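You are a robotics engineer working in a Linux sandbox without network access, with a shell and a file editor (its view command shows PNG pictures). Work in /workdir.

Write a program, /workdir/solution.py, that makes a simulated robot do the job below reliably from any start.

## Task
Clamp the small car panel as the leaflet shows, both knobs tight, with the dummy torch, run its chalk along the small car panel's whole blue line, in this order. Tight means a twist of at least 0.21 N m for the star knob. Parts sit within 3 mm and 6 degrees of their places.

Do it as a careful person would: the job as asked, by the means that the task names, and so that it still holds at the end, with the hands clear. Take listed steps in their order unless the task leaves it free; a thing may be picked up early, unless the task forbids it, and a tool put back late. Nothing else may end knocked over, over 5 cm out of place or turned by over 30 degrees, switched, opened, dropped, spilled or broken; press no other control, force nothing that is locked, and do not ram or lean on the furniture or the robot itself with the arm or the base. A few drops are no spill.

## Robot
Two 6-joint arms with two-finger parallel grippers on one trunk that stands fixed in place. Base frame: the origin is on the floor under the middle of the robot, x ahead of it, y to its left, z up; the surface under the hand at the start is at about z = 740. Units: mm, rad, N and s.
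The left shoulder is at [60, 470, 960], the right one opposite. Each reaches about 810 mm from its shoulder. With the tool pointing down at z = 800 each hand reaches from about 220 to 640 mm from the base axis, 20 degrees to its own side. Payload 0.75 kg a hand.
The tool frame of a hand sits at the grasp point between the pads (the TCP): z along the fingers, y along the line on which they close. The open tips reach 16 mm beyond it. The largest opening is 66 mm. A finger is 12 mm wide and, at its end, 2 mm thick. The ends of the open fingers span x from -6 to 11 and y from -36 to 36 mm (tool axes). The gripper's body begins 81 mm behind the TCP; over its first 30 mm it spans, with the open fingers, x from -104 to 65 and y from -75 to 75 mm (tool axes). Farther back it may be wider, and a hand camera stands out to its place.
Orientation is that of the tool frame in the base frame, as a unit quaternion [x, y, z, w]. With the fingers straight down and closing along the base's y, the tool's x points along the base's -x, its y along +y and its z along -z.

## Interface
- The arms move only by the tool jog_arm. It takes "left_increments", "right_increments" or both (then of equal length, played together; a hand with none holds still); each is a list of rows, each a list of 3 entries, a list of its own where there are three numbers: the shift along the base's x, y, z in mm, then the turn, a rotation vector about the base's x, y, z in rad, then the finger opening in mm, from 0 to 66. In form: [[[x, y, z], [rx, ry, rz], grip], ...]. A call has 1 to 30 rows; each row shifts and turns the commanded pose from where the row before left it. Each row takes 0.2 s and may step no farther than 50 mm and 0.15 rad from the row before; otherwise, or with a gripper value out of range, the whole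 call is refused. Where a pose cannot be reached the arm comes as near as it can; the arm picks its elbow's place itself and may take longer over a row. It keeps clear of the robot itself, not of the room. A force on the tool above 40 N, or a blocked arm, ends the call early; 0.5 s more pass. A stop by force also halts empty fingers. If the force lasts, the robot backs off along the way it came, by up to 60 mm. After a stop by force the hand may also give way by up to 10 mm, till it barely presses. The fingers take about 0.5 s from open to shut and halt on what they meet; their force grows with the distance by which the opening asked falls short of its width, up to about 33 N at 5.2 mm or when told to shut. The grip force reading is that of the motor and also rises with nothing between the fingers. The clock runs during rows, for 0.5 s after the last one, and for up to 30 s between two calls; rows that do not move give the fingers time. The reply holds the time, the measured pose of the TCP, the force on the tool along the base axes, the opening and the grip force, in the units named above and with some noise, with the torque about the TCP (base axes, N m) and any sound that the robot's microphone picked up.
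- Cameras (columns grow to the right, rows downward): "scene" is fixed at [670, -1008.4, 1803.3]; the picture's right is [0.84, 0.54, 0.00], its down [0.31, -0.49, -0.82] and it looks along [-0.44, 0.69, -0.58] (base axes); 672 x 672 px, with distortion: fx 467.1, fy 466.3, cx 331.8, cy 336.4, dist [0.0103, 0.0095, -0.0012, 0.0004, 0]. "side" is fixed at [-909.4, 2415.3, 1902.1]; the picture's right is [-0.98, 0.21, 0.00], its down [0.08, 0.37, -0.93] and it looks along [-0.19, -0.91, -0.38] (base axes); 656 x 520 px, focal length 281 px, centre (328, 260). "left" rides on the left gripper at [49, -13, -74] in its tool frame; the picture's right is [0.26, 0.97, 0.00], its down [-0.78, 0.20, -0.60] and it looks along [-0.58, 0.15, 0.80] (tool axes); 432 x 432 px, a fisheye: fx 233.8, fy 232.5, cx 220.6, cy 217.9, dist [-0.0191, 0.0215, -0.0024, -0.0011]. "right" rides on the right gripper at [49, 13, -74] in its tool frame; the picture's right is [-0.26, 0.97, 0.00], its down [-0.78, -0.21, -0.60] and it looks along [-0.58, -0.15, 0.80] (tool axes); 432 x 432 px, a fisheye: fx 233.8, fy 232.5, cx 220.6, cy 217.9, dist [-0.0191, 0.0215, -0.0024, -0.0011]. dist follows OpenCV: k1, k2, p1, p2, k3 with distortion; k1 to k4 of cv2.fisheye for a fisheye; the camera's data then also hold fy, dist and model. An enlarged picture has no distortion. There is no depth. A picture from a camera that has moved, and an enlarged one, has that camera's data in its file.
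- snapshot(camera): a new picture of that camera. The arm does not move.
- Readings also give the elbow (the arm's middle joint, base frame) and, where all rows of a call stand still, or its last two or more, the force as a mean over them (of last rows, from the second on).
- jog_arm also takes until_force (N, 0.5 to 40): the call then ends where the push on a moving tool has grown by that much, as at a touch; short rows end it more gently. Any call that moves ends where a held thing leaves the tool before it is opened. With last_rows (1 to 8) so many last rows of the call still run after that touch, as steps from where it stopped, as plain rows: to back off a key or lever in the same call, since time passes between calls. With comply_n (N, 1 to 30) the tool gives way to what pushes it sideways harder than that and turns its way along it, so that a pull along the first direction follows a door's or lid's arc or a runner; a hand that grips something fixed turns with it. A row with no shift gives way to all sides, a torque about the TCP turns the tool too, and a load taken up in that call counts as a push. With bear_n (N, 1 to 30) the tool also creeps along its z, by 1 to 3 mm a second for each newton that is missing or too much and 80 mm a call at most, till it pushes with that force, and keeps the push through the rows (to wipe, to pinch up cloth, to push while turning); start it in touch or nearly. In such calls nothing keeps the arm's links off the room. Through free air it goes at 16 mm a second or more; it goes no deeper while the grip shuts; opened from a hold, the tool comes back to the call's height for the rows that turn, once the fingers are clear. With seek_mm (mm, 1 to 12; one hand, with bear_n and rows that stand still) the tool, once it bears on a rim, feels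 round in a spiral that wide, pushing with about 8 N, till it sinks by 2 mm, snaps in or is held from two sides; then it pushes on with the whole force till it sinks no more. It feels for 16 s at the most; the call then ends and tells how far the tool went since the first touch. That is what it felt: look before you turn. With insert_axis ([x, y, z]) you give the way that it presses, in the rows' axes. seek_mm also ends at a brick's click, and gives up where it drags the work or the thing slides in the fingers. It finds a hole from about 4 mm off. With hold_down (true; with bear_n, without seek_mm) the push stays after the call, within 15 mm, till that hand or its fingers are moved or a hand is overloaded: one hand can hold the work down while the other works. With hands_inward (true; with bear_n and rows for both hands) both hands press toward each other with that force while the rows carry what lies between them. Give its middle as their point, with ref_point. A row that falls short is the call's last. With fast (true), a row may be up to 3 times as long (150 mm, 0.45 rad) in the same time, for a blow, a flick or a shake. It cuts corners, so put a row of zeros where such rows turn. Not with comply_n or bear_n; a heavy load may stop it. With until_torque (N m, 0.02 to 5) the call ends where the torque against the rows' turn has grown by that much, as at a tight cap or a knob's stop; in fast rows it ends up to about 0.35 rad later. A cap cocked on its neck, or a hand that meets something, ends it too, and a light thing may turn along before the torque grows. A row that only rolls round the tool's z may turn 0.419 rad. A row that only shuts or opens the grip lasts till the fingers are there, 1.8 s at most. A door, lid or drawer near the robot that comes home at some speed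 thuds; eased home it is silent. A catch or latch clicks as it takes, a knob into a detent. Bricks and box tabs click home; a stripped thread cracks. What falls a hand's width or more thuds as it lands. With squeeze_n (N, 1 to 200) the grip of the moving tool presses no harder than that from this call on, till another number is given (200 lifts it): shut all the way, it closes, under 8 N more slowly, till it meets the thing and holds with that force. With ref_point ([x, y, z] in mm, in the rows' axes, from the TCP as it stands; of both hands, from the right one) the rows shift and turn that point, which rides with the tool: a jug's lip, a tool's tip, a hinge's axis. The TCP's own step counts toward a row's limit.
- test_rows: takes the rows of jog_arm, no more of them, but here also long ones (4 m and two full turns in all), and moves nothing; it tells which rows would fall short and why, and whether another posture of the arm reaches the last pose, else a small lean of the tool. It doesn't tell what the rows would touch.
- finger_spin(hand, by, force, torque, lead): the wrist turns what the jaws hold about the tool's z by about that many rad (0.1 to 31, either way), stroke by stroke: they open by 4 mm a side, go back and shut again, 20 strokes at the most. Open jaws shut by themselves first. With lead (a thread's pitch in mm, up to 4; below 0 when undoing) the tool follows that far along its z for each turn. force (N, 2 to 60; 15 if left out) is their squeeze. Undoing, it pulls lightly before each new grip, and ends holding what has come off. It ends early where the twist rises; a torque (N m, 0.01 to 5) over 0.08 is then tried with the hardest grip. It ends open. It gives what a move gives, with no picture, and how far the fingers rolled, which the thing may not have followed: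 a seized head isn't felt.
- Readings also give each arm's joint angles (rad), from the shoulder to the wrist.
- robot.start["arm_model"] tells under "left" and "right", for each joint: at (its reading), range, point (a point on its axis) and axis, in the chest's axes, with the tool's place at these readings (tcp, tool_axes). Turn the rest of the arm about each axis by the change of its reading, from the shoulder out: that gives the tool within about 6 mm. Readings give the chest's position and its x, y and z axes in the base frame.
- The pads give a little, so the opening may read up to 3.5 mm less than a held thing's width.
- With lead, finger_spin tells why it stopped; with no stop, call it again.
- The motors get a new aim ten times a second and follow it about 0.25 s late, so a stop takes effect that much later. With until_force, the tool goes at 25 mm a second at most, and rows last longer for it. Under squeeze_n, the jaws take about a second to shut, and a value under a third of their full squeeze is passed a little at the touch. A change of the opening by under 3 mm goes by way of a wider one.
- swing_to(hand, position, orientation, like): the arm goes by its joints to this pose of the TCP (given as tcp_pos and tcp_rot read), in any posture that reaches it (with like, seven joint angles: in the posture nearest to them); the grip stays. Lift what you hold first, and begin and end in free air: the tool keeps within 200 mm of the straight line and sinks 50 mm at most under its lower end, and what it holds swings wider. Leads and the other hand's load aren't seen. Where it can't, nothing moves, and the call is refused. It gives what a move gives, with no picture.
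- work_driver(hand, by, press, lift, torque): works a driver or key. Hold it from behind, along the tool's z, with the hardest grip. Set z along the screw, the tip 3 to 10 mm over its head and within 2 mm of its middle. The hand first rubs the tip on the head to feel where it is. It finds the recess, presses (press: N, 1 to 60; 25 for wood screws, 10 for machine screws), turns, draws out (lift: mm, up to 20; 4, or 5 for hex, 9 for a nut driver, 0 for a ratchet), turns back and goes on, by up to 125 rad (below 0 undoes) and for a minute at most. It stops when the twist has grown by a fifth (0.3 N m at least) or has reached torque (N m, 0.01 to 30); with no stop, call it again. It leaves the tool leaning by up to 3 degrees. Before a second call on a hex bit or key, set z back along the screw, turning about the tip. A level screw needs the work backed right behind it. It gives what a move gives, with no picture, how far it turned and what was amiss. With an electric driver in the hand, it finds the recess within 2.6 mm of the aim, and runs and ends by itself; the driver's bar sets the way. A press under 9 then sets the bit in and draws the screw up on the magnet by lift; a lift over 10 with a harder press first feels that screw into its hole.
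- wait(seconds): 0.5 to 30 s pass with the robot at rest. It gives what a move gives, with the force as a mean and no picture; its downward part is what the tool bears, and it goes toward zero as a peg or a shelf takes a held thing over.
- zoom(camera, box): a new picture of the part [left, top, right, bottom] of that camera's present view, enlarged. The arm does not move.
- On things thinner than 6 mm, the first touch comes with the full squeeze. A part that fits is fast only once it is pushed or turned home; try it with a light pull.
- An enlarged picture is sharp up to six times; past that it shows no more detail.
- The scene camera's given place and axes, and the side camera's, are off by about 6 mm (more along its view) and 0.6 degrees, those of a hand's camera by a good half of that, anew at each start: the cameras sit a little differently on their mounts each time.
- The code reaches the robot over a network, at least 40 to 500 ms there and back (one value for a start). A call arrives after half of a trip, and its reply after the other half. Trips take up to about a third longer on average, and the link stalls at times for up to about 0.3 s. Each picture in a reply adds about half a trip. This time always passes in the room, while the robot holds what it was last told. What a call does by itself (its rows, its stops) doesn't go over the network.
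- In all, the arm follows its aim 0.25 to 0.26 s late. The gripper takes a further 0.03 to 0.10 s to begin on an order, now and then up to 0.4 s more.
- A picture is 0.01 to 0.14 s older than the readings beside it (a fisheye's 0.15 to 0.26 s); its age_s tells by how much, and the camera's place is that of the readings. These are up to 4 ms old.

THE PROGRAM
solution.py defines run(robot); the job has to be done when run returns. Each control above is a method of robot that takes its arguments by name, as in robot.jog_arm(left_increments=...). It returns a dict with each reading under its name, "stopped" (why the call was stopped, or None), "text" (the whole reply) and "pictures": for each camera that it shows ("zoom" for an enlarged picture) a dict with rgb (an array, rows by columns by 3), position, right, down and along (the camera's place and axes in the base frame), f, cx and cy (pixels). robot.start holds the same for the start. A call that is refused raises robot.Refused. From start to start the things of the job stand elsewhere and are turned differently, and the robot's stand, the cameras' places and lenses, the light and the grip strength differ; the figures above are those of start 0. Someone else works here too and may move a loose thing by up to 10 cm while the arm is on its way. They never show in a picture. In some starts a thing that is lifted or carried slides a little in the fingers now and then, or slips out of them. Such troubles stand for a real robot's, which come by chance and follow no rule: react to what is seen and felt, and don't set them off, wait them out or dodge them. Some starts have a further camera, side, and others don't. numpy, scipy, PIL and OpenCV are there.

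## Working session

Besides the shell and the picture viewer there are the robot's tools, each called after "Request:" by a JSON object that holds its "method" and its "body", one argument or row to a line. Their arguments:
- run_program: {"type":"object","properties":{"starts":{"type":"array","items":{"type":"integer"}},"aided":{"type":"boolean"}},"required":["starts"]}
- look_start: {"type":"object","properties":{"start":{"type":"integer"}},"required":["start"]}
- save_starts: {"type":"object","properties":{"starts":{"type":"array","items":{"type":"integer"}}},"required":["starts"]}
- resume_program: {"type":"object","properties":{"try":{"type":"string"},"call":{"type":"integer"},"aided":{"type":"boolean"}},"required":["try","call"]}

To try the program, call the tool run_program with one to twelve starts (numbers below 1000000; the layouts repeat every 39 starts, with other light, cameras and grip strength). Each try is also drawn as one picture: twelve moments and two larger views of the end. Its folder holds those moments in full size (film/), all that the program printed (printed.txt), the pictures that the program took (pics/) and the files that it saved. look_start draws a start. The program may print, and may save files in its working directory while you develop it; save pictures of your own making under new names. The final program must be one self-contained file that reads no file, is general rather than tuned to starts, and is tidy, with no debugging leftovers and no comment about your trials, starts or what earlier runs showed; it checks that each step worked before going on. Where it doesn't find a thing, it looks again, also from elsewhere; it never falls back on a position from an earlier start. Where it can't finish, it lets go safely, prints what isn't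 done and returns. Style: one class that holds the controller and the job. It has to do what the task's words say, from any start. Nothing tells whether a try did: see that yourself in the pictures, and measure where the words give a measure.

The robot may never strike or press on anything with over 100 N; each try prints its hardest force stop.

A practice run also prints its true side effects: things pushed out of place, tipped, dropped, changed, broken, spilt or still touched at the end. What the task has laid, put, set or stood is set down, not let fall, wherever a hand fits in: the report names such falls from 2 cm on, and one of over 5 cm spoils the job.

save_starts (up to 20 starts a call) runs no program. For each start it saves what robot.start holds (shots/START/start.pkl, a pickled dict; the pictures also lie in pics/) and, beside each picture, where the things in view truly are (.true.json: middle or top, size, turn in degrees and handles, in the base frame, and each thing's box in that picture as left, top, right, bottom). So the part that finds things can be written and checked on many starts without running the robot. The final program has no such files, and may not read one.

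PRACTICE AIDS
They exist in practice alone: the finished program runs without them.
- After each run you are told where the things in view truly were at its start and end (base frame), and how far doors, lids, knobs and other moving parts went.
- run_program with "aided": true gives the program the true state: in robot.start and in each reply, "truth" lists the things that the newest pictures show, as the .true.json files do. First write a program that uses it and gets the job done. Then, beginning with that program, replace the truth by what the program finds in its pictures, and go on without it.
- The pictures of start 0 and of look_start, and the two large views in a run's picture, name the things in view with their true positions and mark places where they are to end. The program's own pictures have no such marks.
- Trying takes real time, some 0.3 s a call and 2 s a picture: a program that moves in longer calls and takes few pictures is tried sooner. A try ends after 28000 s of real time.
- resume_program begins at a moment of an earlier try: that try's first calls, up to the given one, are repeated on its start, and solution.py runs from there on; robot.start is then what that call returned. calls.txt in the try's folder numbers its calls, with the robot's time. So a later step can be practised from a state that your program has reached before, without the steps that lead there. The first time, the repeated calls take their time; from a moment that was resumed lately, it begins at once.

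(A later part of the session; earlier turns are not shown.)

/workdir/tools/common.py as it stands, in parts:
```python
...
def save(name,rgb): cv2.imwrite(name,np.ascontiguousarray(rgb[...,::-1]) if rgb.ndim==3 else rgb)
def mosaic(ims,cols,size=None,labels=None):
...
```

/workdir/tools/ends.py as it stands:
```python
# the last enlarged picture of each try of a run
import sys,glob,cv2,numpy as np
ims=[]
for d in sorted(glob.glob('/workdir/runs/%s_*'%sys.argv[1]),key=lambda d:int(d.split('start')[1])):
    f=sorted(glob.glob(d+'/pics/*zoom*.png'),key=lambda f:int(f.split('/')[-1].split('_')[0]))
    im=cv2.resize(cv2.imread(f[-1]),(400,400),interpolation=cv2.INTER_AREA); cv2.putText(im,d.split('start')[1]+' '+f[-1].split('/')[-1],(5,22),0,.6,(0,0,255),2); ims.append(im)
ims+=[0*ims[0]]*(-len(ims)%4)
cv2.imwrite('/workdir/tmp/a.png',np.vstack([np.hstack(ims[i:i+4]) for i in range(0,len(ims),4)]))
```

Request:
{"method": "run_program", "body": {
  "starts": [29,30,31,32,33,34,35,36,37,38]
}}

```text
start 29: the program ran to its end; ended at 1528 s after 1126 calls; force stops 0; side effects: none; picture: runs/046_start29/film.png
truly, at the start (base frame, mm): trim jig middle [470.0, -10.0, 777.0], turned -92.0 degrees; jig rail middle [369.0, 401.0, 756.0], turned -94.0 degrees; locating pin middle [485.0, 176.0, 758.0], turned 119.0 degrees; jig rail middle [364.0, 326.0, 756.0], turned -94.0 degrees; locating pin middle [318.0, 137.0, 758.0], turned 121.0 degrees; small car panel middle [512.0, 322.0, 771.0], turned -94.0 degrees; jig strap middle [607.0, -260.0, 746.0], turned -30.0 degrees; jig strap middle [289.0, -172.0, 746.0], turned -60.0 degrees; thrust collar middle [255.0, -318.0, 744.0], turned 108.0 degrees; thrust collar middle [568.0, -365.0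, 744.0], turned -155.0 degrees; star knob middle [470.0, -414.0, 751.0], turned -110.0 degrees; star knob middle [377.0, -269.0, 756.0], turned 174.0 degrees; dummy torch middle [504.0, -325.0, 810.0], turned -90.0 degrees; blue clamp tray middle [420.0, -285.0, 772.0], turned -90.0 degrees; blue panel tray middle [412.0, 328.0, 749.0], turned -94.0 degrees; jig leaflet middle [717.0, 51.0, 873.0], turned -92.0 degrees
truly, at the end (base frame, mm): trim jig middle [470.0, -10.0, 777.0], turned -92.0 degrees; jig rail middle [467.0, -112.0, 766.0], turned -92.0 degrees; locating pin middle [458.0, 92.0, 773.0], turned -151.0 degrees; jig rail middle [472.0, 92.0, 766.0], turned -92.0 degrees; locating pin middle [453.0, -111.0, 773.0], turned 49.0 degrees; small car panel middle [456.0, -10.0, 801.0], turned 89.0 degrees; jig strap middle [513.0, -113.0, 783.0], turned -92.0 degrees; jig strap middle [519.0, 91.0, 783.0], turned -93.0 degrees; thrust collar middle [514.0, -113.0, 793.0], turned -37.0 degrees; thrust collar middle [520.0, 91.0, 793.0], turned -82.0 degrees; star knob middle [520.0, 90.0, 808.0], turned -173.0 degrees; star knob middle [514.0, -114.0, 808.0], turned 61.0 degrees; dummy torch middle [504.0, -326.0, 810.0], turned -89.0 degrees; blue panel tray middle [412.0, 328.0, 749.0], turned -94.0 degrees; black hose middle [358.0, -645.0, 744.0]; blue clamp tray middle [420.0, -285.0, 772.0], turned -90.0 degrees
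a knob is tight, at 0.44 N m
a knob is tight, at 0.35 N m
the blue line is seen to be chalked from end to end

start 30: the program ran to its end; ended at 1564 s after 1172 calls; force stops 0; side effects: none; picture: runs/046_start30/film.png
truly, at the start (base frame, mm): trim jig middle [512.0, 44.0, 777.0], turned 164.0 degrees; jig rail middle [487.0, 435.0, 756.0], turned -90.0 degrees; locating pin middle [344.0, 248.0, 758.0], turned -180.0 degrees; jig rail middle [494.0, 340.0, 756.0], turned 54.0 degrees; locating pin middle [398.0, 552.0, 758.0], turned 13.0 degrees; small car panel middle [635.0, 365.0, 771.0], turned -90.0 degrees; jig strap middle [458.0, -185.0, 751.0], turned -90.0 degrees; jig strap middle [566.0, -370.0, 746.0], turned 83.0 degrees; thrust collar middle [512.0, -129.0, 744.0], turned -16.0 degrees; thrust collar middle [466.0, -227.0, 749.0], turned -10.0 degrees; star knob middle [529.0, -279.0, 756.0], turned -134.0 degrees; star knob middle [356.0, -145.0, 751.0], turned 4.0 degrees; dummy torch middle [604.0, -275.0, 810.0], turned -90.0 degrees; blue clamp tray middle [520.0, -235.0, 772.0], turned -90.0 degrees; blue panel tray middle [535.0, 365.0, 749.0], turned -90.0 degrees
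truly, at the end (base frame, mm): trim jig middle [512.0, 44.0, 777.0], turned 164.0 degrees; jig rail middle [610.0, 16.0, 766.0], turned 164.0 degrees; locating pin middle [614.0, 30.0, 773.0], turned 116.0 degrees; jig rail middle [415.0, 73.0, 766.0], turned 164.0 degrees; locating pin middle [419.0, 87.0, 773.0], turned -154.0 degrees; small car panel middle [516.0, 59.0, 801.0], turned -16.0 degrees; jig strap middle [597.0, -28.0, 783.0], turned 164.0 degrees; jig strap middle [401.0, 29.0, 783.0], turned 164.0 degrees; thrust collar middle [596.0, -29.0, 793.0], turned 8.0 degrees; thrust collar middle [400.0, 28.0, 793.0], turned -10.0 degrees; star knob middle [597.0, -30.0, 808.0], turned 131.0 degrees; star knob middle [401.0, 27.0, 808.0], turned -4.0 degrees; dummy torch middle [606.0, -275.0, 810.0], turned -89.0 degrees; black hose middle [458.0, -595.0, 744.0]; blue panel tray middle [535.0, 365.0, 749.0], turned -90.0 degrees; black plug middle [593.0, -545.0, 749.0], turned -90.0 degrees
a knob is tight, at 0.47 N m
a knob is tight, at 0.46 N m
the blue line is seen to be chalked from end to end

start 31: the program ran to its end; ended at 1568 s after 1069 calls; force stops 0; side effects: none; picture: runs/046_start31/film.png
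truly, at the start (base frame, mm): trim jig middle [456.0, -15.0, 777.0], turned -96.0 degrees; jig rail middle [381.0, 393.0, 756.0], turned -84.0 degrees; locating pin middle [475.0, 215.0, 763.0], turned -3.0 degrees; jig rail middle [389.0, 318.0, 756.0], turned -84.0 degrees; locating pin middle [301.0, 23.0, 758.0], turned 32.0 degrees; small car panel middle [536.0, 338.0, 771.0], turned -84.0 degrees; jig strap middle [489.0, -454.0, 746.0], turned 148.0 degrees; jig strap middle [265.0, -255.0, 746.0], turned 9.0 degrees; thrust collar middle [307.0, -134.0, 744.0], turned 108.0 degrees; thrust collar middle [292.0, -56.0, 744.0], turned -76.0 degrees; star knob middle [390.0, -347.0, 756.0], turned 179.0 degrees; star knob middle [290.0, -415.0, 751.0], turned 171.0 degrees; dummy torch middle [504.0, -325.0, 810.0], turned -90.0 degrees; blue clamp tray middle [420.0, -285.0, 772.0], turned -90.0 degrees; blue panel tray middle [436.0, 328.0, 749.0], turned -84.0 degrees
truly, at the end (base frame, mm): trim jig middle [456.0, -15.0, 777.0], turned -96.0 degrees; jig rail middle [445.0, -116.0, 766.0], turned -96.0 degrees; locating pin middle [451.0, 88.0, 773.0], turned 78.0 degrees; jig rail middle [465.0, 87.0, 766.0], turned -96.0 degrees; locating pin middle [432.0, -115.0, 773.0], turned 115.0 degrees; small car panel middle [442.0, -14.0, 801.0], turned -95.0 degrees; jig strap middle [491.0, -121.0, 783.0], turned -95.0 degrees; jig strap middle [512.0, 82.0, 783.0], turned -95.0 degrees; thrust collar middle [492.0, -122.0, 793.0], turned 150.0 degrees; thrust collar middle [513.0, 81.0, 793.0], turned -73.0 degrees; star knob middle [513.0, 82.0, 808.0], turned -88.0 degrees; star knob middle [493.0, -121.0, 808.0], turned -167.0 degrees; dummy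 torch middle [505.0, -324.0, 810.0], turned -87.0 degrees; black hose middle [358.0, -645.0, 744.0]; blue panel tray middle [436.0, 328.0, 749.0], turned -84.0 degrees; blue clamp tray middle [420.0, -285.0, 772.0], turned -90.0 degrees
a knob is tight, at 0.43 N m
a knob is tight, at 0.39 N m
the blue line is seen to be chalked from end to end

start 32: the program ran to its end; ended at 2192 s after 1490 calls; force stops 0; side effects: none; picture: runs/046_start32/film.png
truly, at the start (base frame, mm): trim jig middle [531.0, 37.0, 777.0], turned 169.0 degrees; jig rail middle [452.0, 404.0, 756.0], turned -91.0 degrees; locating pin middle [322.0, 282.0, 749.0], turned 98.0 degrees; jig rail middle [451.0, 329.0, 756.0], turned -91.0 degrees; locating pin middle [458.0, 530.0, 758.0], turned -52.0 degrees; small car panel middle [599.0, 332.0, 771.0], turned -91.0 degrees; jig strap middle [654.0, -184.0, 746.0], turned -120.0 degrees; jig strap middle [316.0, -45.0, 746.0], turned -30.0 degrees; thrust collar middle [427.0, -383.0, 744.0], turned -138.0 degrees; thrust collar middle [583.0, -156.0, 749.0], turned 73.0 degrees; star knob middle [379.0, -253.0, 756.0], turned 143.0 degrees; star knob middle [296.0, -244.0, 751.0], turned 11.0 degrees; dummy torch middle [554.0, -274.0, 810.0], turned -90.0 degrees; blue clamp tray middle [470.0, -235.0, 772.0], turned -90.0 degrees; blue panel tray middle [499.0, 333.0, 749.0], turned -91.0 degrees
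truly, at the end (base frame, mm): trim jig middle [529.0, 34.0, 777.0], turned 168.0 degrees; jig rail middle [430.0, 56.0, 766.0], turned 168.0 degrees; locating pin middle [632.0, 27.0, 773.0], turned 66.0 degrees; jig rail middle [629.0, 14.0, 766.0], turned 168.0 degrees; locating pin middle [433.0, 70.0, 773.0], turned 135.0 degrees; small car panel middle [534.0, 49.0, 801.0], turned -12.0 degrees; jig strap middle [619.0, -31.0, 783.0], turned 168.0 degrees; jig strap middle [420.0, 11.0, 783.0], turned 168.0 degrees; thrust collar middle [619.0, -32.0, 793.0], turned 176.0 degrees; thrust collar middle [420.0, 10.0, 793.0], turned 84.0 degrees; star knob middle [619.0, -33.0, 808.0], turned 95.0 degrees; star knob middle [420.0, 9.0, 808.0], turned -87.0 degrees; dummy torch middle [555.0, -263.0, 810.0], turned -89.0 degrees; black hose middle [408.0, -595.0, 744.0]; blue panel tray middle [499.0, 333.0, 749.0], turned -91.0 degrees; black plug middle [543.0, -545.0, 749.0], turned -90.0 degrees
the pin is not where it was; trying again
the collar is not where it was; trying again
the collar left the fingers; trying again
the fingers were held up beside the collar; trying again
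the collar had to be drawn clear; trying again
the fingers shut on more than the collar; trying again
the fingers shut on more than the collar; trying again
the collar had to be drawn clear; trying again
the collar left the fingers; trying again
the knob is not where it was; trying again
a knob is tight, at 0.38 N m
a knob is tight, at 0.39 N m
the torch is not where it was; trying again
the blue line is seen to be chalked from end to end

start 33: the program ran to its end; ended at 1767 s after 1384 calls; force stops 0; side effects: none; picture: runs/046_start33/film.png
truly, at the start (base frame, mm): trim jig middle [530.0, -13.0, 777.0], turned -84.0 degrees; jig rail middle [437.0, 385.0, 756.0], turned -90.0 degrees; locating pin middle [418.0, 197.0, 763.0], turned -19.0 degrees; jig rail middle [398.0, 498.0, 751.0], turned 92.0 degrees; locating pin middle [359.0, 243.0, 763.0], turned 140.0 degrees; small car panel middle [585.0, 315.0, 771.0], turned -90.0 degrees; jig strap middle [352.0, 10.0, 746.0], turned 136.0 degrees; jig strap middle [613.0, -424.0, 746.0], turned -122.0 degrees; thrust collar middle [409.0, -420.0, 744.0], turned 160.0 degrees; thrust collar middle [432.0, -233.0, 749.0], turned -73.0 degrees; star knob middle [548.0, -237.0, 756.0], turned 69.0 degrees; star knob middle [506.0, -418.0, 751.0], turned 135.0 degrees; dummy torch middle [554.0, -325.0, 810.0], turned -90.0 degrees; blue panel tray middle [485.0, 315.0, 749.0], turned -90.0 degrees; blue clamp tray middle [470.0, -285.0, 772.0], turned -90.0 degrees
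truly, at the end (base frame, mm): trim jig middle [530.0, -12.0, 777.0], turned -84.0 degrees; jig rail middle [518.0, 89.0, 766.0], turned -84.0 degrees; locating pin middle [504.0, 87.0, 773.0], turned -52.0 degrees; jig rail middle [539.0, -114.0, 766.0], turned -84.0 degrees; locating pin middle [526.0, -115.0, 773.0], turned 162.0 degrees; small car panel middle [516.0, -14.0, 801.0], turned -84.0 degrees; jig strap middle [564.0, 94.0, 783.0], turned -84.0 degrees; jig strap middle [586.0, -108.0, 783.0], turned -84.0 degrees; thrust collar middle [587.0, -108.0, 793.0], turned 76.0 degrees; thrust collar middle [566.0, 94.0, 793.0], turned -132.0 degrees; star knob middle [587.0, -108.0, 808.0], turned 125.0 degrees; star knob middle [565.0, 94.0, 808.0], turned 54.0 degrees; dummy torch middle [555.0, -324.0, 810.0], turned -84.0 degrees; black hose middle [408.0, -645.0, 744.0]; blue panel tray middle [485.0, 315.0, 749.0], turned -90.0 degrees; blue clamp tray middle [470.0, -285.0, 772.0], turned -90.0 degrees
the rail is not where it was; trying again
a knob is tight, at 0.51 N m
a knob is tight, at 0.39 N m
the blue line is seen to be chalked from end to end

start 34: the program ran to its end; ended at 1703 s after 1156 calls; force stops 0; side effects: none; picture: runs/046_start34/film.png
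truly, at the start (base frame, mm): trim jig middle [447.0, -43.0, 777.0], turned -5.0 degrees; jig rail middle [377.0, 384.0, 756.0], turned -88.0 degrees; locating pin middle [251.0, -15.0, 758.0], turned -147.0 degrees; jig rail middle [379.0, 309.0, 756.0], turned -88.0 degrees; locating pin middle [301.0, 439.0, 763.0], turned -29.0 degrees; small car panel middle [527.0, 318.0, 771.0], turned -88.0 degrees; jig strap middle [358.0, -235.0, 751.0], turned -90.0 degrees; jig strap middle [446.0, -468.0, 746.0], turned 10.0 degrees; thrust collar middle [317.0, -275.0, 749.0], turned -165.0 degrees; thrust collar middle [590.0, -270.0, 744.0], turned 115.0 degrees; star knob middle [582.0, -400.0, 751.0], turned -141.0 degrees; dummy torch middle [504.0, -325.0, 810.0], turned -90.0 degrees; blue clamp tray middle [420.0, -285.0, 772.0], turned -90.0 degrees; blue panel tray middle [427.0, 316.0, 749.0], turned -88.0 degrees; black plug middle [493.0, -595.0, 749.0], turned -90.0 degrees; black hose middle [358.0, -645.0, 744.0]
truly, at the end (base frame, mm): trim jig middle [447.0, -43.0, 777.0], turned -5.0 degrees; jig rail middle [548.0, -53.0, 766.0], turned -5.0 degrees; locating pin middle [547.0, -67.0, 773.0], turned 142.0 degrees; jig rail middle [345.0, -36.0, 766.0], turned -5.0 degrees; locating pin middle [344.0, -50.0, 773.0], turned -169.0 degrees; small car panel middle [446.0, -58.0, 801.0], turned -5.0 degrees; jig strap middle [349.0, 11.0, 783.0], turned -5.0 degrees; jig strap middle [553.0, -6.0, 783.0], turned -5.0 degrees; thrust collar middle [349.0, 13.0, 793.0], turned 146.0 degrees; thrust collar middle [552.0, -5.0, 793.0], turned -130.0 degrees; star knob middle [552.0, -5.0, 808.0], turned -172.0 degrees; star knob middle [349.0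, 12.0, 808.0], turned 165.0 degrees; dummy torch middle [506.0, -325.0, 810.0], turned -92.0 degrees; black hose middle [358.0, -645.0, 744.0]; blue panel tray middle [427.0, 316.0, 749.0], turned -88.0 degrees; black plug middle [493.0, -595.0, 749.0], turned -90.0 degrees
a knob is tight, at 0.46 N m
a knob is tight, at 0.35 N m
the blue line is seen to be chalked from end to end

start 35: the program ran to its end; ended at 1818 s after 1236 calls; force stops 0; side effects: none; picture: runs/046_start35/film.png
truly, at the start (base frame, mm): trim jig middle [455.0, -15.0, 777.0], turned -89.0 degrees; jig rail middle [397.0, 402.0, 756.0], turned -102.0 degrees; locating pin middle [376.0, 202.0, 763.0], turned 129.0 degrees; jig rail middle [396.0, 320.0, 756.0], turned -93.0 degrees; locating pin middle [306.0, 152.0, 758.0], turned 16.0 degrees; small car panel middle [544.0, 318.0, 771.0], turned -93.0 degrees; jig strap middle [437.0, -228.0, 751.0], turned 125.0 degrees; jig strap middle [483.0, -425.0, 746.0], turned -17.0 degrees; thrust collar middle [245.0, -274.0, 744.0], turned 150.0 degrees; thrust collar middle [299.0, -294.0, 749.0], turned -112.0 degrees; star knob middle [286.0, 7.0, 751.0], turned 20.0 degrees; star knob middle [278.0, -108.0, 751.0], turned -109.0 degrees; dummy torch middle [504.0, -325.0, 810.0], turned -90.0 degrees; blue clamp tray middle [420.0, -285.0, 772.0], turned -90.0 degrees; black plug middle [493.0, -595.0, 749.0], turned -90.0 degrees; blue panel tray middle [444.0, 322.0, 749.0], turned -93.0 degrees
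truly, at the end (base frame, mm): trim jig middle [455.0, -15.0, 777.0], turned -89.0 degrees; jig rail middle [453.0, 87.0, 766.0], turned -89.0 degrees; locating pin middle [439.0, 86.0, 773.0], turned -156.0 degrees; jig rail middle [455.0, -118.0, 766.0], turned -89.0 degrees; locating pin middle [442.0, -118.0, 773.0], turned -101.0 degrees; small car panel middle [441.0, -16.0, 801.0], turned -89.0 degrees; jig strap middle [500.0, 87.0, 783.0], turned -89.0 degrees; jig strap middle [502.0, -116.0, 783.0], turned -90.0 degrees; thrust collar middle [503.0, -116.0, 793.0], turned 20.0 degrees; thrust collar middle [500.0, 88.0, 793.0], turned 159.0 degrees; star knob middle [501.0, 87.0, 808.0], turned 97.0 degrees; star knob middle [503.0, -117.0, 808.0], turned 95.0 degrees; dummy torch middle [494.0, -327.0, 814.0], turned -108.0 degrees; black hose middle [358.0, -645.0, 744.0]; blue panel tray middle [444.0, 322.0, 749.0], turned -93.0 degrees; blue clamp tray middle [416.0, -272.0, 780.0], turned -98.0 degrees
the strap left the fingers; trying again
the strap had to be drawn clear; trying again
the collar left the fingers; trying again
the knob is not where it was; trying again
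a knob is tight, at 0.40 N m
a knob is tight, at 0.36 N m
the torch is not where it was; trying again
the blue line is seen to be chalked from end to end

start 36: the program ran to its end; ended at 1497 s after 1080 calls; force stops 0; side effects: none; picture: runs/046_start36/film.png
truly, at the start (base frame, mm): trim jig middle [455.0, 95.0, 777.0], turned -90.0 degrees; jig rail middle [361.0, 503.0, 756.0], turned -90.0 degrees; locating pin middle [598.0, 304.0, 758.0], turned -140.0 degrees; jig rail middle [361.0, 428.0, 756.0], turned -90.0 degrees; locating pin middle [636.0, 187.0, 758.0], turned -21.0 degrees; small car panel middle [509.0, 433.0, 771.0], turned -90.0 degrees; jig strap middle [306.0, 73.0, 746.0], turned -168.0 degrees; jig strap middle [461.0, -320.0, 746.0], turned -97.0 degrees; thrust collar middle [272.0, -117.0, 744.0], turned -31.0 degrees; thrust collar middle [361.0, -346.0, 744.0], turned 63.0 degrees; star knob middle [598.0, -133.0, 751.0], turned 32.0 degrees; star knob middle [625.0, 132.0, 751.0], turned -68.0 degrees; dummy torch middle [504.0, -225.0, 810.0], turned -90.0 degrees; blue panel tray middle [409.0, 433.0, 749.0], turned -90.0 degrees; blue clamp tray middle [420.0, -185.0, 772.0], turned -90.0 degrees; jig leaflet middle [774.0, 166.0, 873.0], turned -88.0 degrees
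truly, at the end (base frame, mm): trim jig middle [455.0, 95.0, 777.0], turned -90.0 degrees; jig rail middle [455.0, 197.0, 766.0], turned -90.0 degrees; locating pin middle [440.0, 198.0, 773.0], turned -79.0 degrees; jig rail middle [454.0, -6.0, 766.0], turned -90.0 degrees; locating pin middle [440.0, -6.0, 773.0], turned -51.0 degrees; small car panel middle [441.0, 96.0, 801.0], turned 90.0 degrees; jig strap middle [501.0, 197.0, 783.0], turned -90.0 degrees; jig strap middle [501.0, -7.0, 783.0], turned -90.0 degrees; thrust collar middle [503.0, 197.0, 793.0], turned -69.0 degrees; thrust collar middle [502.0, -8.0, 793.0], turned -24.0 degrees; star knob middle [502.0, -7.0, 808.0], turned 39.0 degrees; star knob middle [502.0, 197.0, 808.0], turned -177.0 degrees; dummy torch middle [506.0, -226.0, 810.0], turned -90.0 degrees; black hose middle [358.0, -545.0, 744.0]; blue panel tray middle [409.0, 433.0, 749.0], turned -90.0 degrees; black plug middle [493.0, -495.0, 749.0], turned -90.0 degrees
a knob is tight, at 0.36 N m
a knob is tight, at 0.45 N m
the blue line is seen to be chalked from end to end

start 37: the program ran to its end; ended at 2162 s after 1435 calls; force stops 0; side effects: none; picture: runs/046_start37/film.png
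truly, at the start (base frame, mm): trim jig middle [505.0, -16.0, 777.0], turned -4.0 degrees; jig rail middle [418.0, 350.0, 756.0], turned -82.0 degrees; locating pin middle [277.0, 57.0, 758.0], turned 177.0 degrees; jig rail middle [428.0, 275.0, 756.0], turned -82.0 degrees; locating pin middle [457.0, 160.0, 763.0], turned -54.0 degrees; small car panel middle [574.0, 302.0, 771.0], turned -82.0 degrees; jig strap middle [593.0, -180.0, 746.0], turned -71.0 degrees; jig strap middle [311.0, -235.0, 746.0], turned 12.0 degrees; thrust collar middle [667.0, -192.0, 744.0], turned -119.0 degrees; thrust collar middle [461.0, -287.0, 749.0], turned 93.0 degrees; star knob middle [390.0, -226.0, 752.0], turned -88.0 degrees; star knob middle [452.0, -164.0, 751.0], turned 86.0 degrees; dummy torch middle [564.0, -371.0, 810.0], turned -89.0 degrees; blue clamp tray middle [480.0, -331.0, 772.0], turned -89.0 degrees; blue panel tray middle [475.0, 287.0, 749.0], turned -82.0 degrees
truly, at the end (base frame, mm): trim jig middle [505.0, -15.0, 777.0], turned -4.0 degrees; jig rail middle [606.0, -23.0, 766.0], turned -4.0 degrees; locating pin middle [606.0, -37.0, 773.0], turned 97.0 degrees; jig rail middle [403.0, -9.0, 766.0], turned -4.0 degrees; locating pin middle [402.0, -22.0, 773.0], turned -105.0 degrees; small car panel middle [504.0, -29.0, 801.0], turned -4.0 degrees; jig strap middle [406.0, 37.0, 783.0], turned -4.0 degrees; jig strap middle [609.0, 23.0, 783.0], turned -5.0 degrees; thrust collar middle [610.0, 25.0, 793.0], turned 171.0 degrees; thrust collar middle [407.0, 39.0, 793.0], turned 123.0 degrees; star knob middle [610.0, 25.0, 808.0], turned 165.0 degrees; star knob middle [406.0, 39.0, 808.0], turned 42.0 degrees; dummy torch middle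 [566.0, -369.0, 810.0], turned -89.0 degrees; blue clamp tray middle [480.0, -331.0, 772.0], turned -89.0 degrees; black hose middle [408.0, -695.0, 744.0]; blue panel tray middle [475.0, 287.0, 749.0], turned -82.0 degrees
the strap left the fingers; trying again
the panel left the fingers; trying again
the panel is not in its seat; trying again
the collar is not where it was; trying again
the left wrist would have to turn over; trying again
a knob is tight, at 0.44 N m
a knob is tight, at 0.37 N m
the blue line is seen to be chalked from end to end

start 38: the program ran to its end; ended at 1812 s after 1262 calls; force stops 0; side effects: none; picture: runs/046_start38/film.png
truly, at the start (base frame, mm): trim jig middle [507.0, -71.0, 777.0], turned -91.0 degrees; jig rail middle [452.0, 357.0, 756.0], turned -90.0 degrees; locating pin middle [407.0, 243.0, 763.0], turned 99.0 degrees; jig rail middle [453.0, 282.0, 756.0], turned 93.0 degrees; locating pin middle [413.0, 399.0, 763.0], turned -84.0 degrees; small car panel middle [600.0, 288.0, 771.0], turned -90.0 degrees; jig strap middle [324.0, 78.0, 746.0], turned -60.0 degrees; jig strap middle [333.0, -110.0, 746.0], turned -104.0 degrees; thrust collar middle [454.0, -386.0, 749.0], turned -177.0 degrees; thrust collar middle [645.0, -223.0, 744.0], turned 72.0 degrees; star knob middle [539.0, -323.0, 756.0], turned 42.0 degrees; star knob middle [454.0, -465.0, 751.0], turned -1.0 degrees; dummy torch middle [554.0, -375.0, 810.0], turned -90.0 degrees; blue clamp tray middle [470.0, -335.0, 772.0], turned -90.0 degrees; blue panel tray middle [500.0, 287.0, 749.0], turned -90.0 degrees
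truly, at the end (base frame, mm): trim jig middle [507.0, -71.0, 777.0], turned -91.0 degrees; jig rail middle [504.0, -173.0, 766.0], turned -91.0 degrees; locating pin middle [494.0, 31.0, 773.0], turned 33.0 degrees; jig rail middle [508.0, 31.0, 766.0], turned -91.0 degrees; locating pin middle [491.0, -173.0, 773.0], turned 112.0 degrees; small car panel middle [493.0, -72.0, 801.0], turned -91.0 degrees; jig strap middle [554.0, 30.0, 783.0], turned -90.0 degrees; jig strap middle [551.0, -175.0, 783.0], turned -90.0 degrees; thrust collar middle [552.0, -175.0, 793.0], turned 121.0 degrees; thrust collar middle [556.0, 31.0, 793.0], turned 37.0 degrees; star knob middle [555.0, 30.0, 808.0], turned 105.0 degrees; star knob middle [552.0, -174.0, 808.0], turned -88.0 degrees; dummy torch middle [554.0, -375.0, 810.0], turned -94.0 degrees; blue clamp tray middle [470.0, -335.0, 772.0], turned -90.0 degrees; black hose middle [408.0, -695.0, 744.0]; blue panel tray middle [500.0, 287.0, 749.0], turned -90.0 degrees
the panel would not go on; trying again
a knob is tight, at 0.46 N m
a knob is tight, at 0.36 N m
the blue line is seen to be chalked from end to end
```

```bash
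cd /workdir; cmp solution.py dev/release_046.py && echo same; python3 tools/ends.py 046; ls runs | tail -12
```

```text
same
045_start59
045_start88
046_start29
046_start30
046_start31
046_start32
046_start33
046_start34
046_start35
046_start36
046_start37
046_start38
```

View /workdir/tmp/a.png

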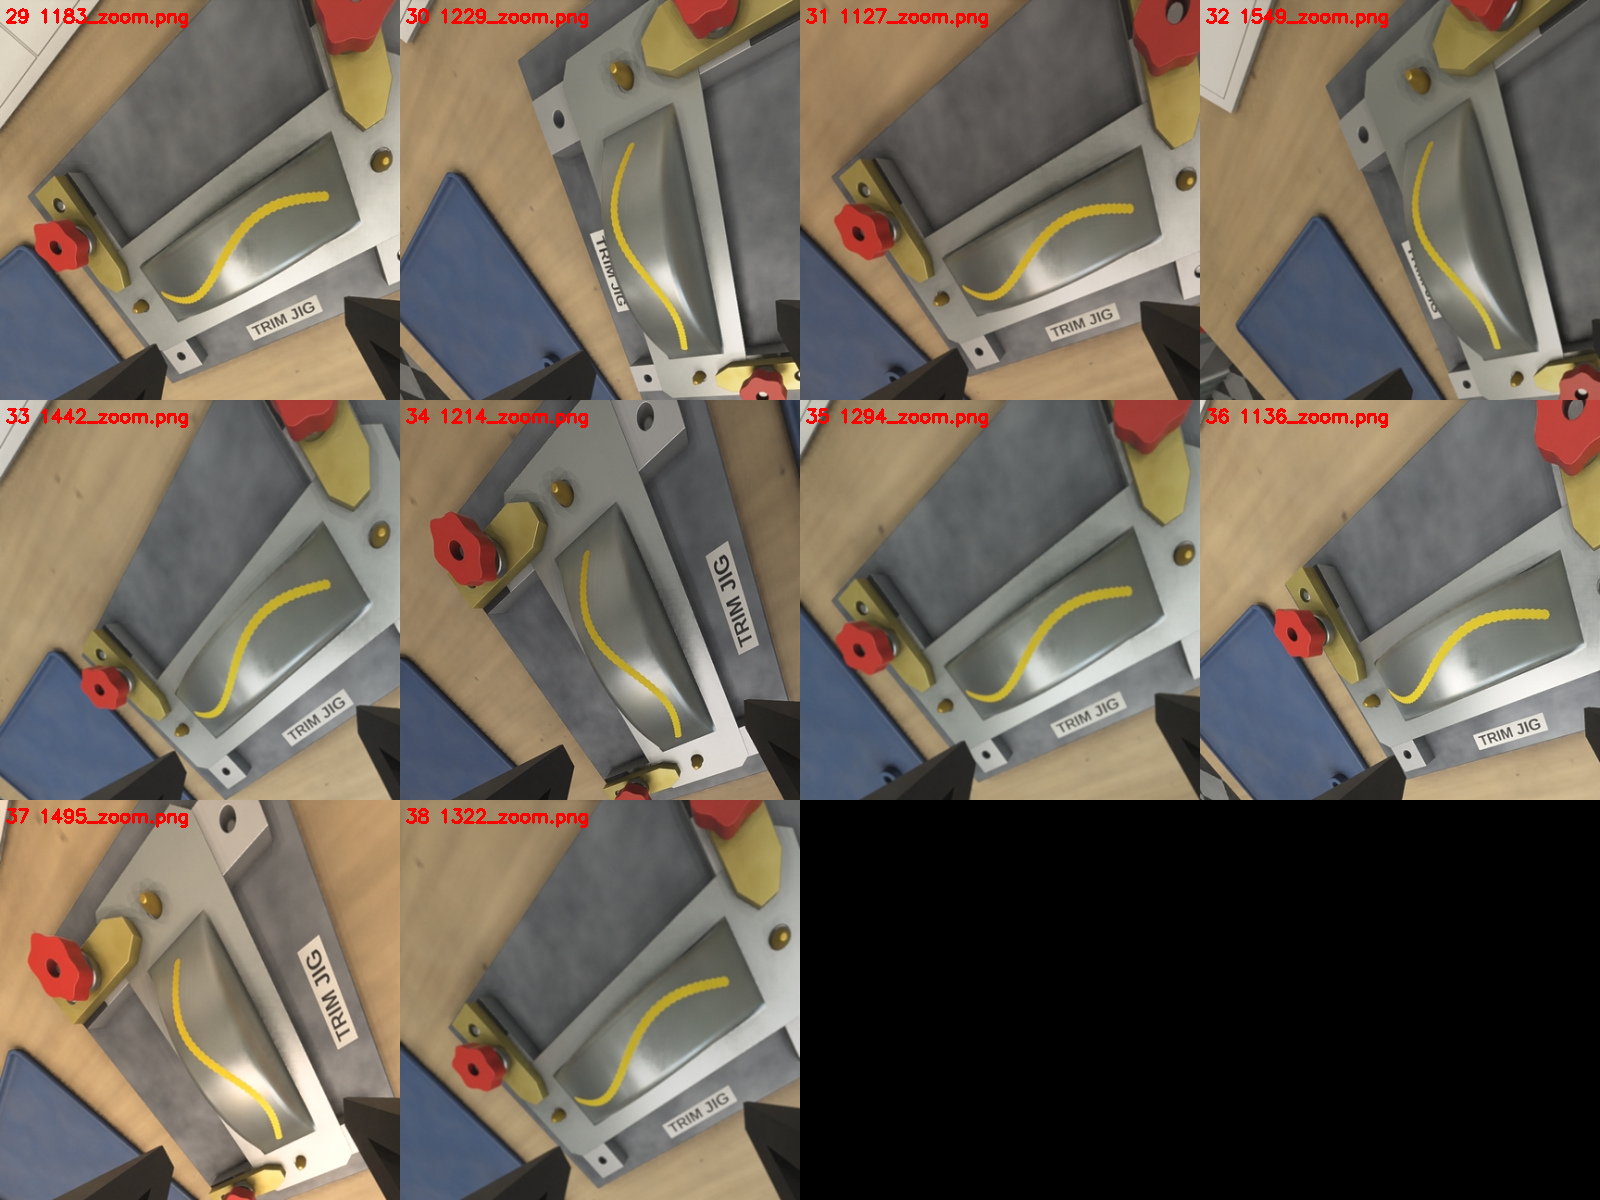

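View /workdir/runs/046_start35/film.png

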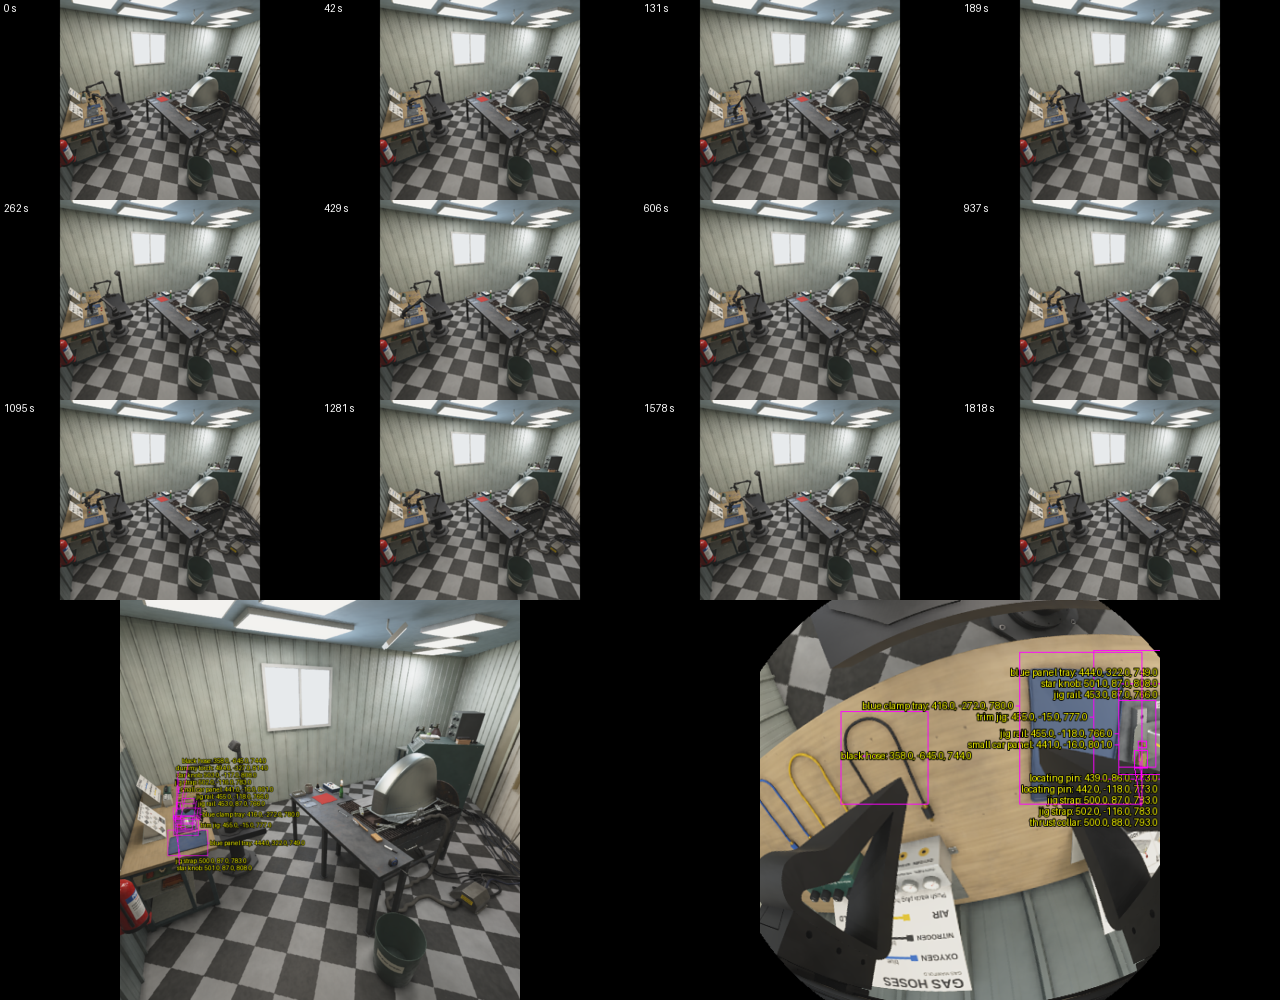

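```bash
cd /workdir; cat runs/046_start35/printed.txt | head -60; ls runs/046_start35/pics | tail -30; ls runs/046_start35; cat tools/m.py
```

```text
the strap left the fingers; trying again
the strap had to be drawn clear; trying again
the collar left the fingers; trying again
the knob is not where it was; trying again
a knob is tight, at 0.40 N m
a knob is tight, at 0.36 N m
the torch is not where it was; trying again
the blue line is seen to be chalked from end to end
800_right.json
800_right.png
801_zoom.json
801_zoom.png
805_right.json
805_right.png
806_zoom.json
806_zoom.png
813_right.json
813_right.png
817_right.json
817_right.png
818_zoom.json
818_zoom.png
829_right.json
829_right.png
831_right.json
831_right.png
834_right.json
834_right.png
835_zoom.json
835_zoom.png
837_right.json
837_right.png
838_zoom.json
838_zoom.png
981_left.json
981_left.png
982_zoom.json
982_zoom.png
calls.txt
film
film.png
pics
printed.txt
solution.py
import sys; from common import *
d=sys.argv[1]; cols=int(sys.argv[2]); size=int(sys.argv[3]); ims=[]
files=sorted(glob.glob(f'/workdir/runs/{d}/dbg/*.jpg'))
for a in sys.argv[4:]:
    lo,hi=(a.split('-')*2)[:2]
    ims+=[cv2.imread(f)[...,::-1] for f in files if int(lo)<=int(f[-8:-4])<=int(hi)]
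save('/workdir/tmp/a.png',mosaic(ims,cols,size))
```

```bash
cd /workdir; ls runs/046_start35/pics | grep png | sort -n | tail -50 | tr '\n' ' '; echo; tail -60 runs/046_start35/calls.txt | cut -c1-200
```

```text
1166_zoom.png 1171_right.png 1173_right.png 1175_right.png 1177_right.png 1179_right.png 1181_right.png 1183_right.png 1185_right.png 1187_right.png 1189_right.png 1191_right.png 1193_right.png 1195_right.png 1197_right.png 1199_right.png 1201_right.png 1203_right.png 1205_right.png 1207_right.png 1209_right.png 1211_right.png 1213_right.png 1215_right.png 1217_right.png 1219_right.png 1221_right.png 1223_right.png 1225_right.png 1227_right.png 1229_right.png 1231_right.png 1233_right.png 1235_right.png 1237_right.png 1239_right.png 1241_right.png 1243_right.png 1245_right.png 1247_right.png 1249_right.png 1251_right.png 1253_right.png 1255_right.png 1258_right.png 1262_right.png 1274_right.png 1288_right.png 1293_right.png 1294_zoom.png 
1177 1750.1 s jog_arm
1178 1750.2 s snapshot
1179 1751.4 s jog_arm
1180 1751.5 s snapshot
1181 1752.6 s jog_arm
1182 1752.8 s snapshot
1183 1753.9 s jog_arm
1184 1754.0 s snapshot
1185 1755.2 s jog_arm
1186 1755.3 s snapshot
1187 1756.5 s jog_arm
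1188 1756.6 s snapshot
1189 1757.7 s jog_arm
1190 1757.8 s snapshot
1191 1759.0 s jog_arm
1192 1759.1 s snapshot
1193 1760.3 s jog_arm
1194 1760.3 s snapshot
1195 1761.5 s jog_arm
1196 1761.6 s snapshot
1197 1762.7 s jog_arm
1198 1762.8 s snapshot
1199 1766.2 s jog_arm
1200 1772.9 s jog_arm
1201 1774.7 s jog_arm
1202 1774.8 s snapshot
1203 1776.1 s jog_arm
1204 1777.5 s jog_arm
1205 1778.3 s jog_arm
1206 1779.1 s jog_arm
1207 1779.9 s jog_arm
1208 1780.8 s jog_arm
1209 1781.6 s jog_arm
1210 1782.4 s jog_arm
1211 1783.2 s jog_arm
1212 1784.0 s jog_arm
1213 1784.8 s jog_arm
1214 1784.9 s snapshot
1215 1785.9 s jog_arm
1216 1786.7 s jog_arm
1217 1787.5 s jog_arm
1218 1788.3 s jog_arm
1219 1789.1 s jog_arm
1220 1789.9 s jog_arm
1221 1790.7 s jog_arm
1222 1791.5 s jog_arm
1223 1792.3 s jog_arm
1224 1793.1 s jog_arm
1225 1793.9 s jog_arm
1226 1794.7 s jog_arm
1227 1797.7 s jog_arm
1228 1797.8 s snapshot
1229 1799.2 s jog_arm
1230 1801.4 s jog_arm
1231 1808.1 s jog_arm
1232 1810.7 s jog_arm
1233 1810.8 s snapshot
1234 1810.9 s zoom
1235 1816.8 s jog_arm
1236 1817.7 s swing_to
```

```bash
cd /workdir; cat > tools/pp.py <<'E'
import sys; from common import *
d=sys.argv[1]; cols=int(sys.argv[2]); size=int(sys.argv[3]); ims=[]
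files=sorted(glob.glob(f'/workdir/runs/{d}/pics/*.png'), key=lambda f:int(f.split('/')[-1].split('_')[0]))
for a in sys.argv[4:]:
    lo,hi=(a.split('-')*2)[:2]
    for f in files:
        n=int(f.split('/')[-1].split('_')[0])
        if int(lo)<=n<=int(hi):
            im=cv2.imread(f)[...,::-1].copy()
            cv2.putText(im,f.split('/')[-1],(5,20),0,0.6,(255,0,0),2)
            ims.append(im)
save('/workdir/tmp/a.png',mosaic(ims,cols,size))
E
cd tools; python3 pp.py 046_start35 3 500 1255-1294; cd ..; ls runs/046_start35/film;  ls runs/046_start35/pics | grep png | sort -n | tail -130 | head -82 | tr '\n' ' '
```

```text
00_0s.png
01_42s.png
02_131s.png
03_189s.png
04_262s.png
05_429s.png
06_606s.png
07_937s.png
08_1095s.png
09_1281s.png
10_1578s.png
11_1818s.png
568_zoom.png 576_right.png 578_right.png 579_zoom.png 590_right.png 600_right.png 603_right.png 607_right.png 608_zoom.png 614_right.png 615_zoom.png 621_right.png 625_right.png 627_right.png 630_right.png 633_right.png 634_zoom.png 639_right.png 640_zoom.png 646_right.png 648_right.png 663_left.png 664_zoom.png 669_left.png 670_zoom.png 676_left.png 679_left.png 680_zoom.png 693_left.png 700_left.png 703_left.png 704_zoom.png 709_right.png 710_zoom.png 715_right.png 716_zoom.png 722_right.png 725_right.png 726_zoom.png 738_right.png 745_right.png 748_right.png 749_zoom.png 754_left.png 755_zoom.png 759_left.png 760_zoom.png 767_left.png 769_left.png 770_zoom.png 783_left.png 785_left.png 788_left.png 789_zoom.png 794_right.png 795_zoom.png 797_right.png 800_right.png 801_zoom.png 805_right.png 806_zoom.png 813_right.png 817_right.png 818_zoom.png 829_right.png 831_right.png 834_right.png 835_zoom.png 837_right.png 838_zoom.png 981_left.png 982_zoom.png 1134_right.png 1136_right.png 1138_right.png 1140_right.png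 1145_right.png 1149_right.png 1162_right.png 1165_right.png 1166_zoom.png 1171_right.png 
```

View /workdir/tmp/a.png

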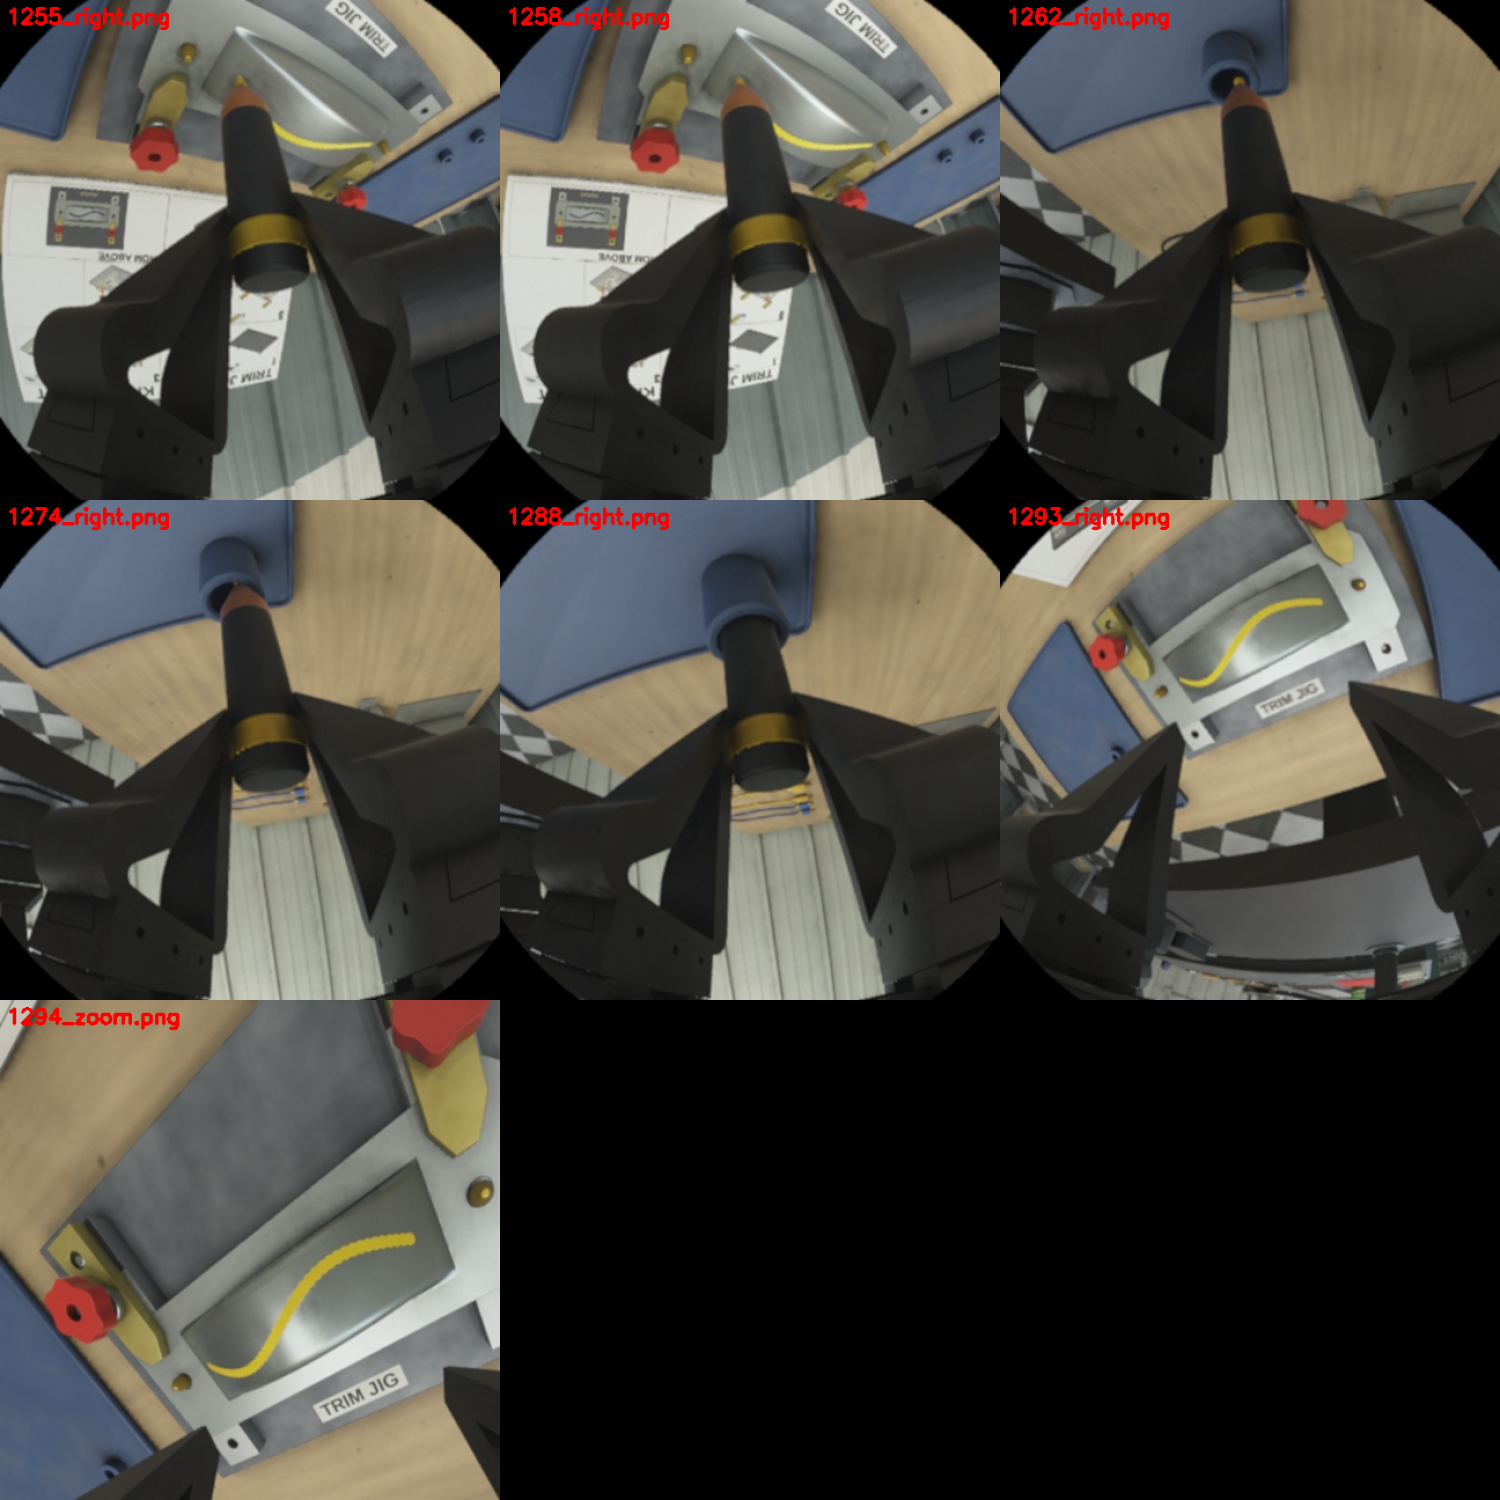

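```bash
cd /workdir/tools; python3 pp.py 046_start35 4 420 1134-1149 794-806
```

```text
(no output)
```

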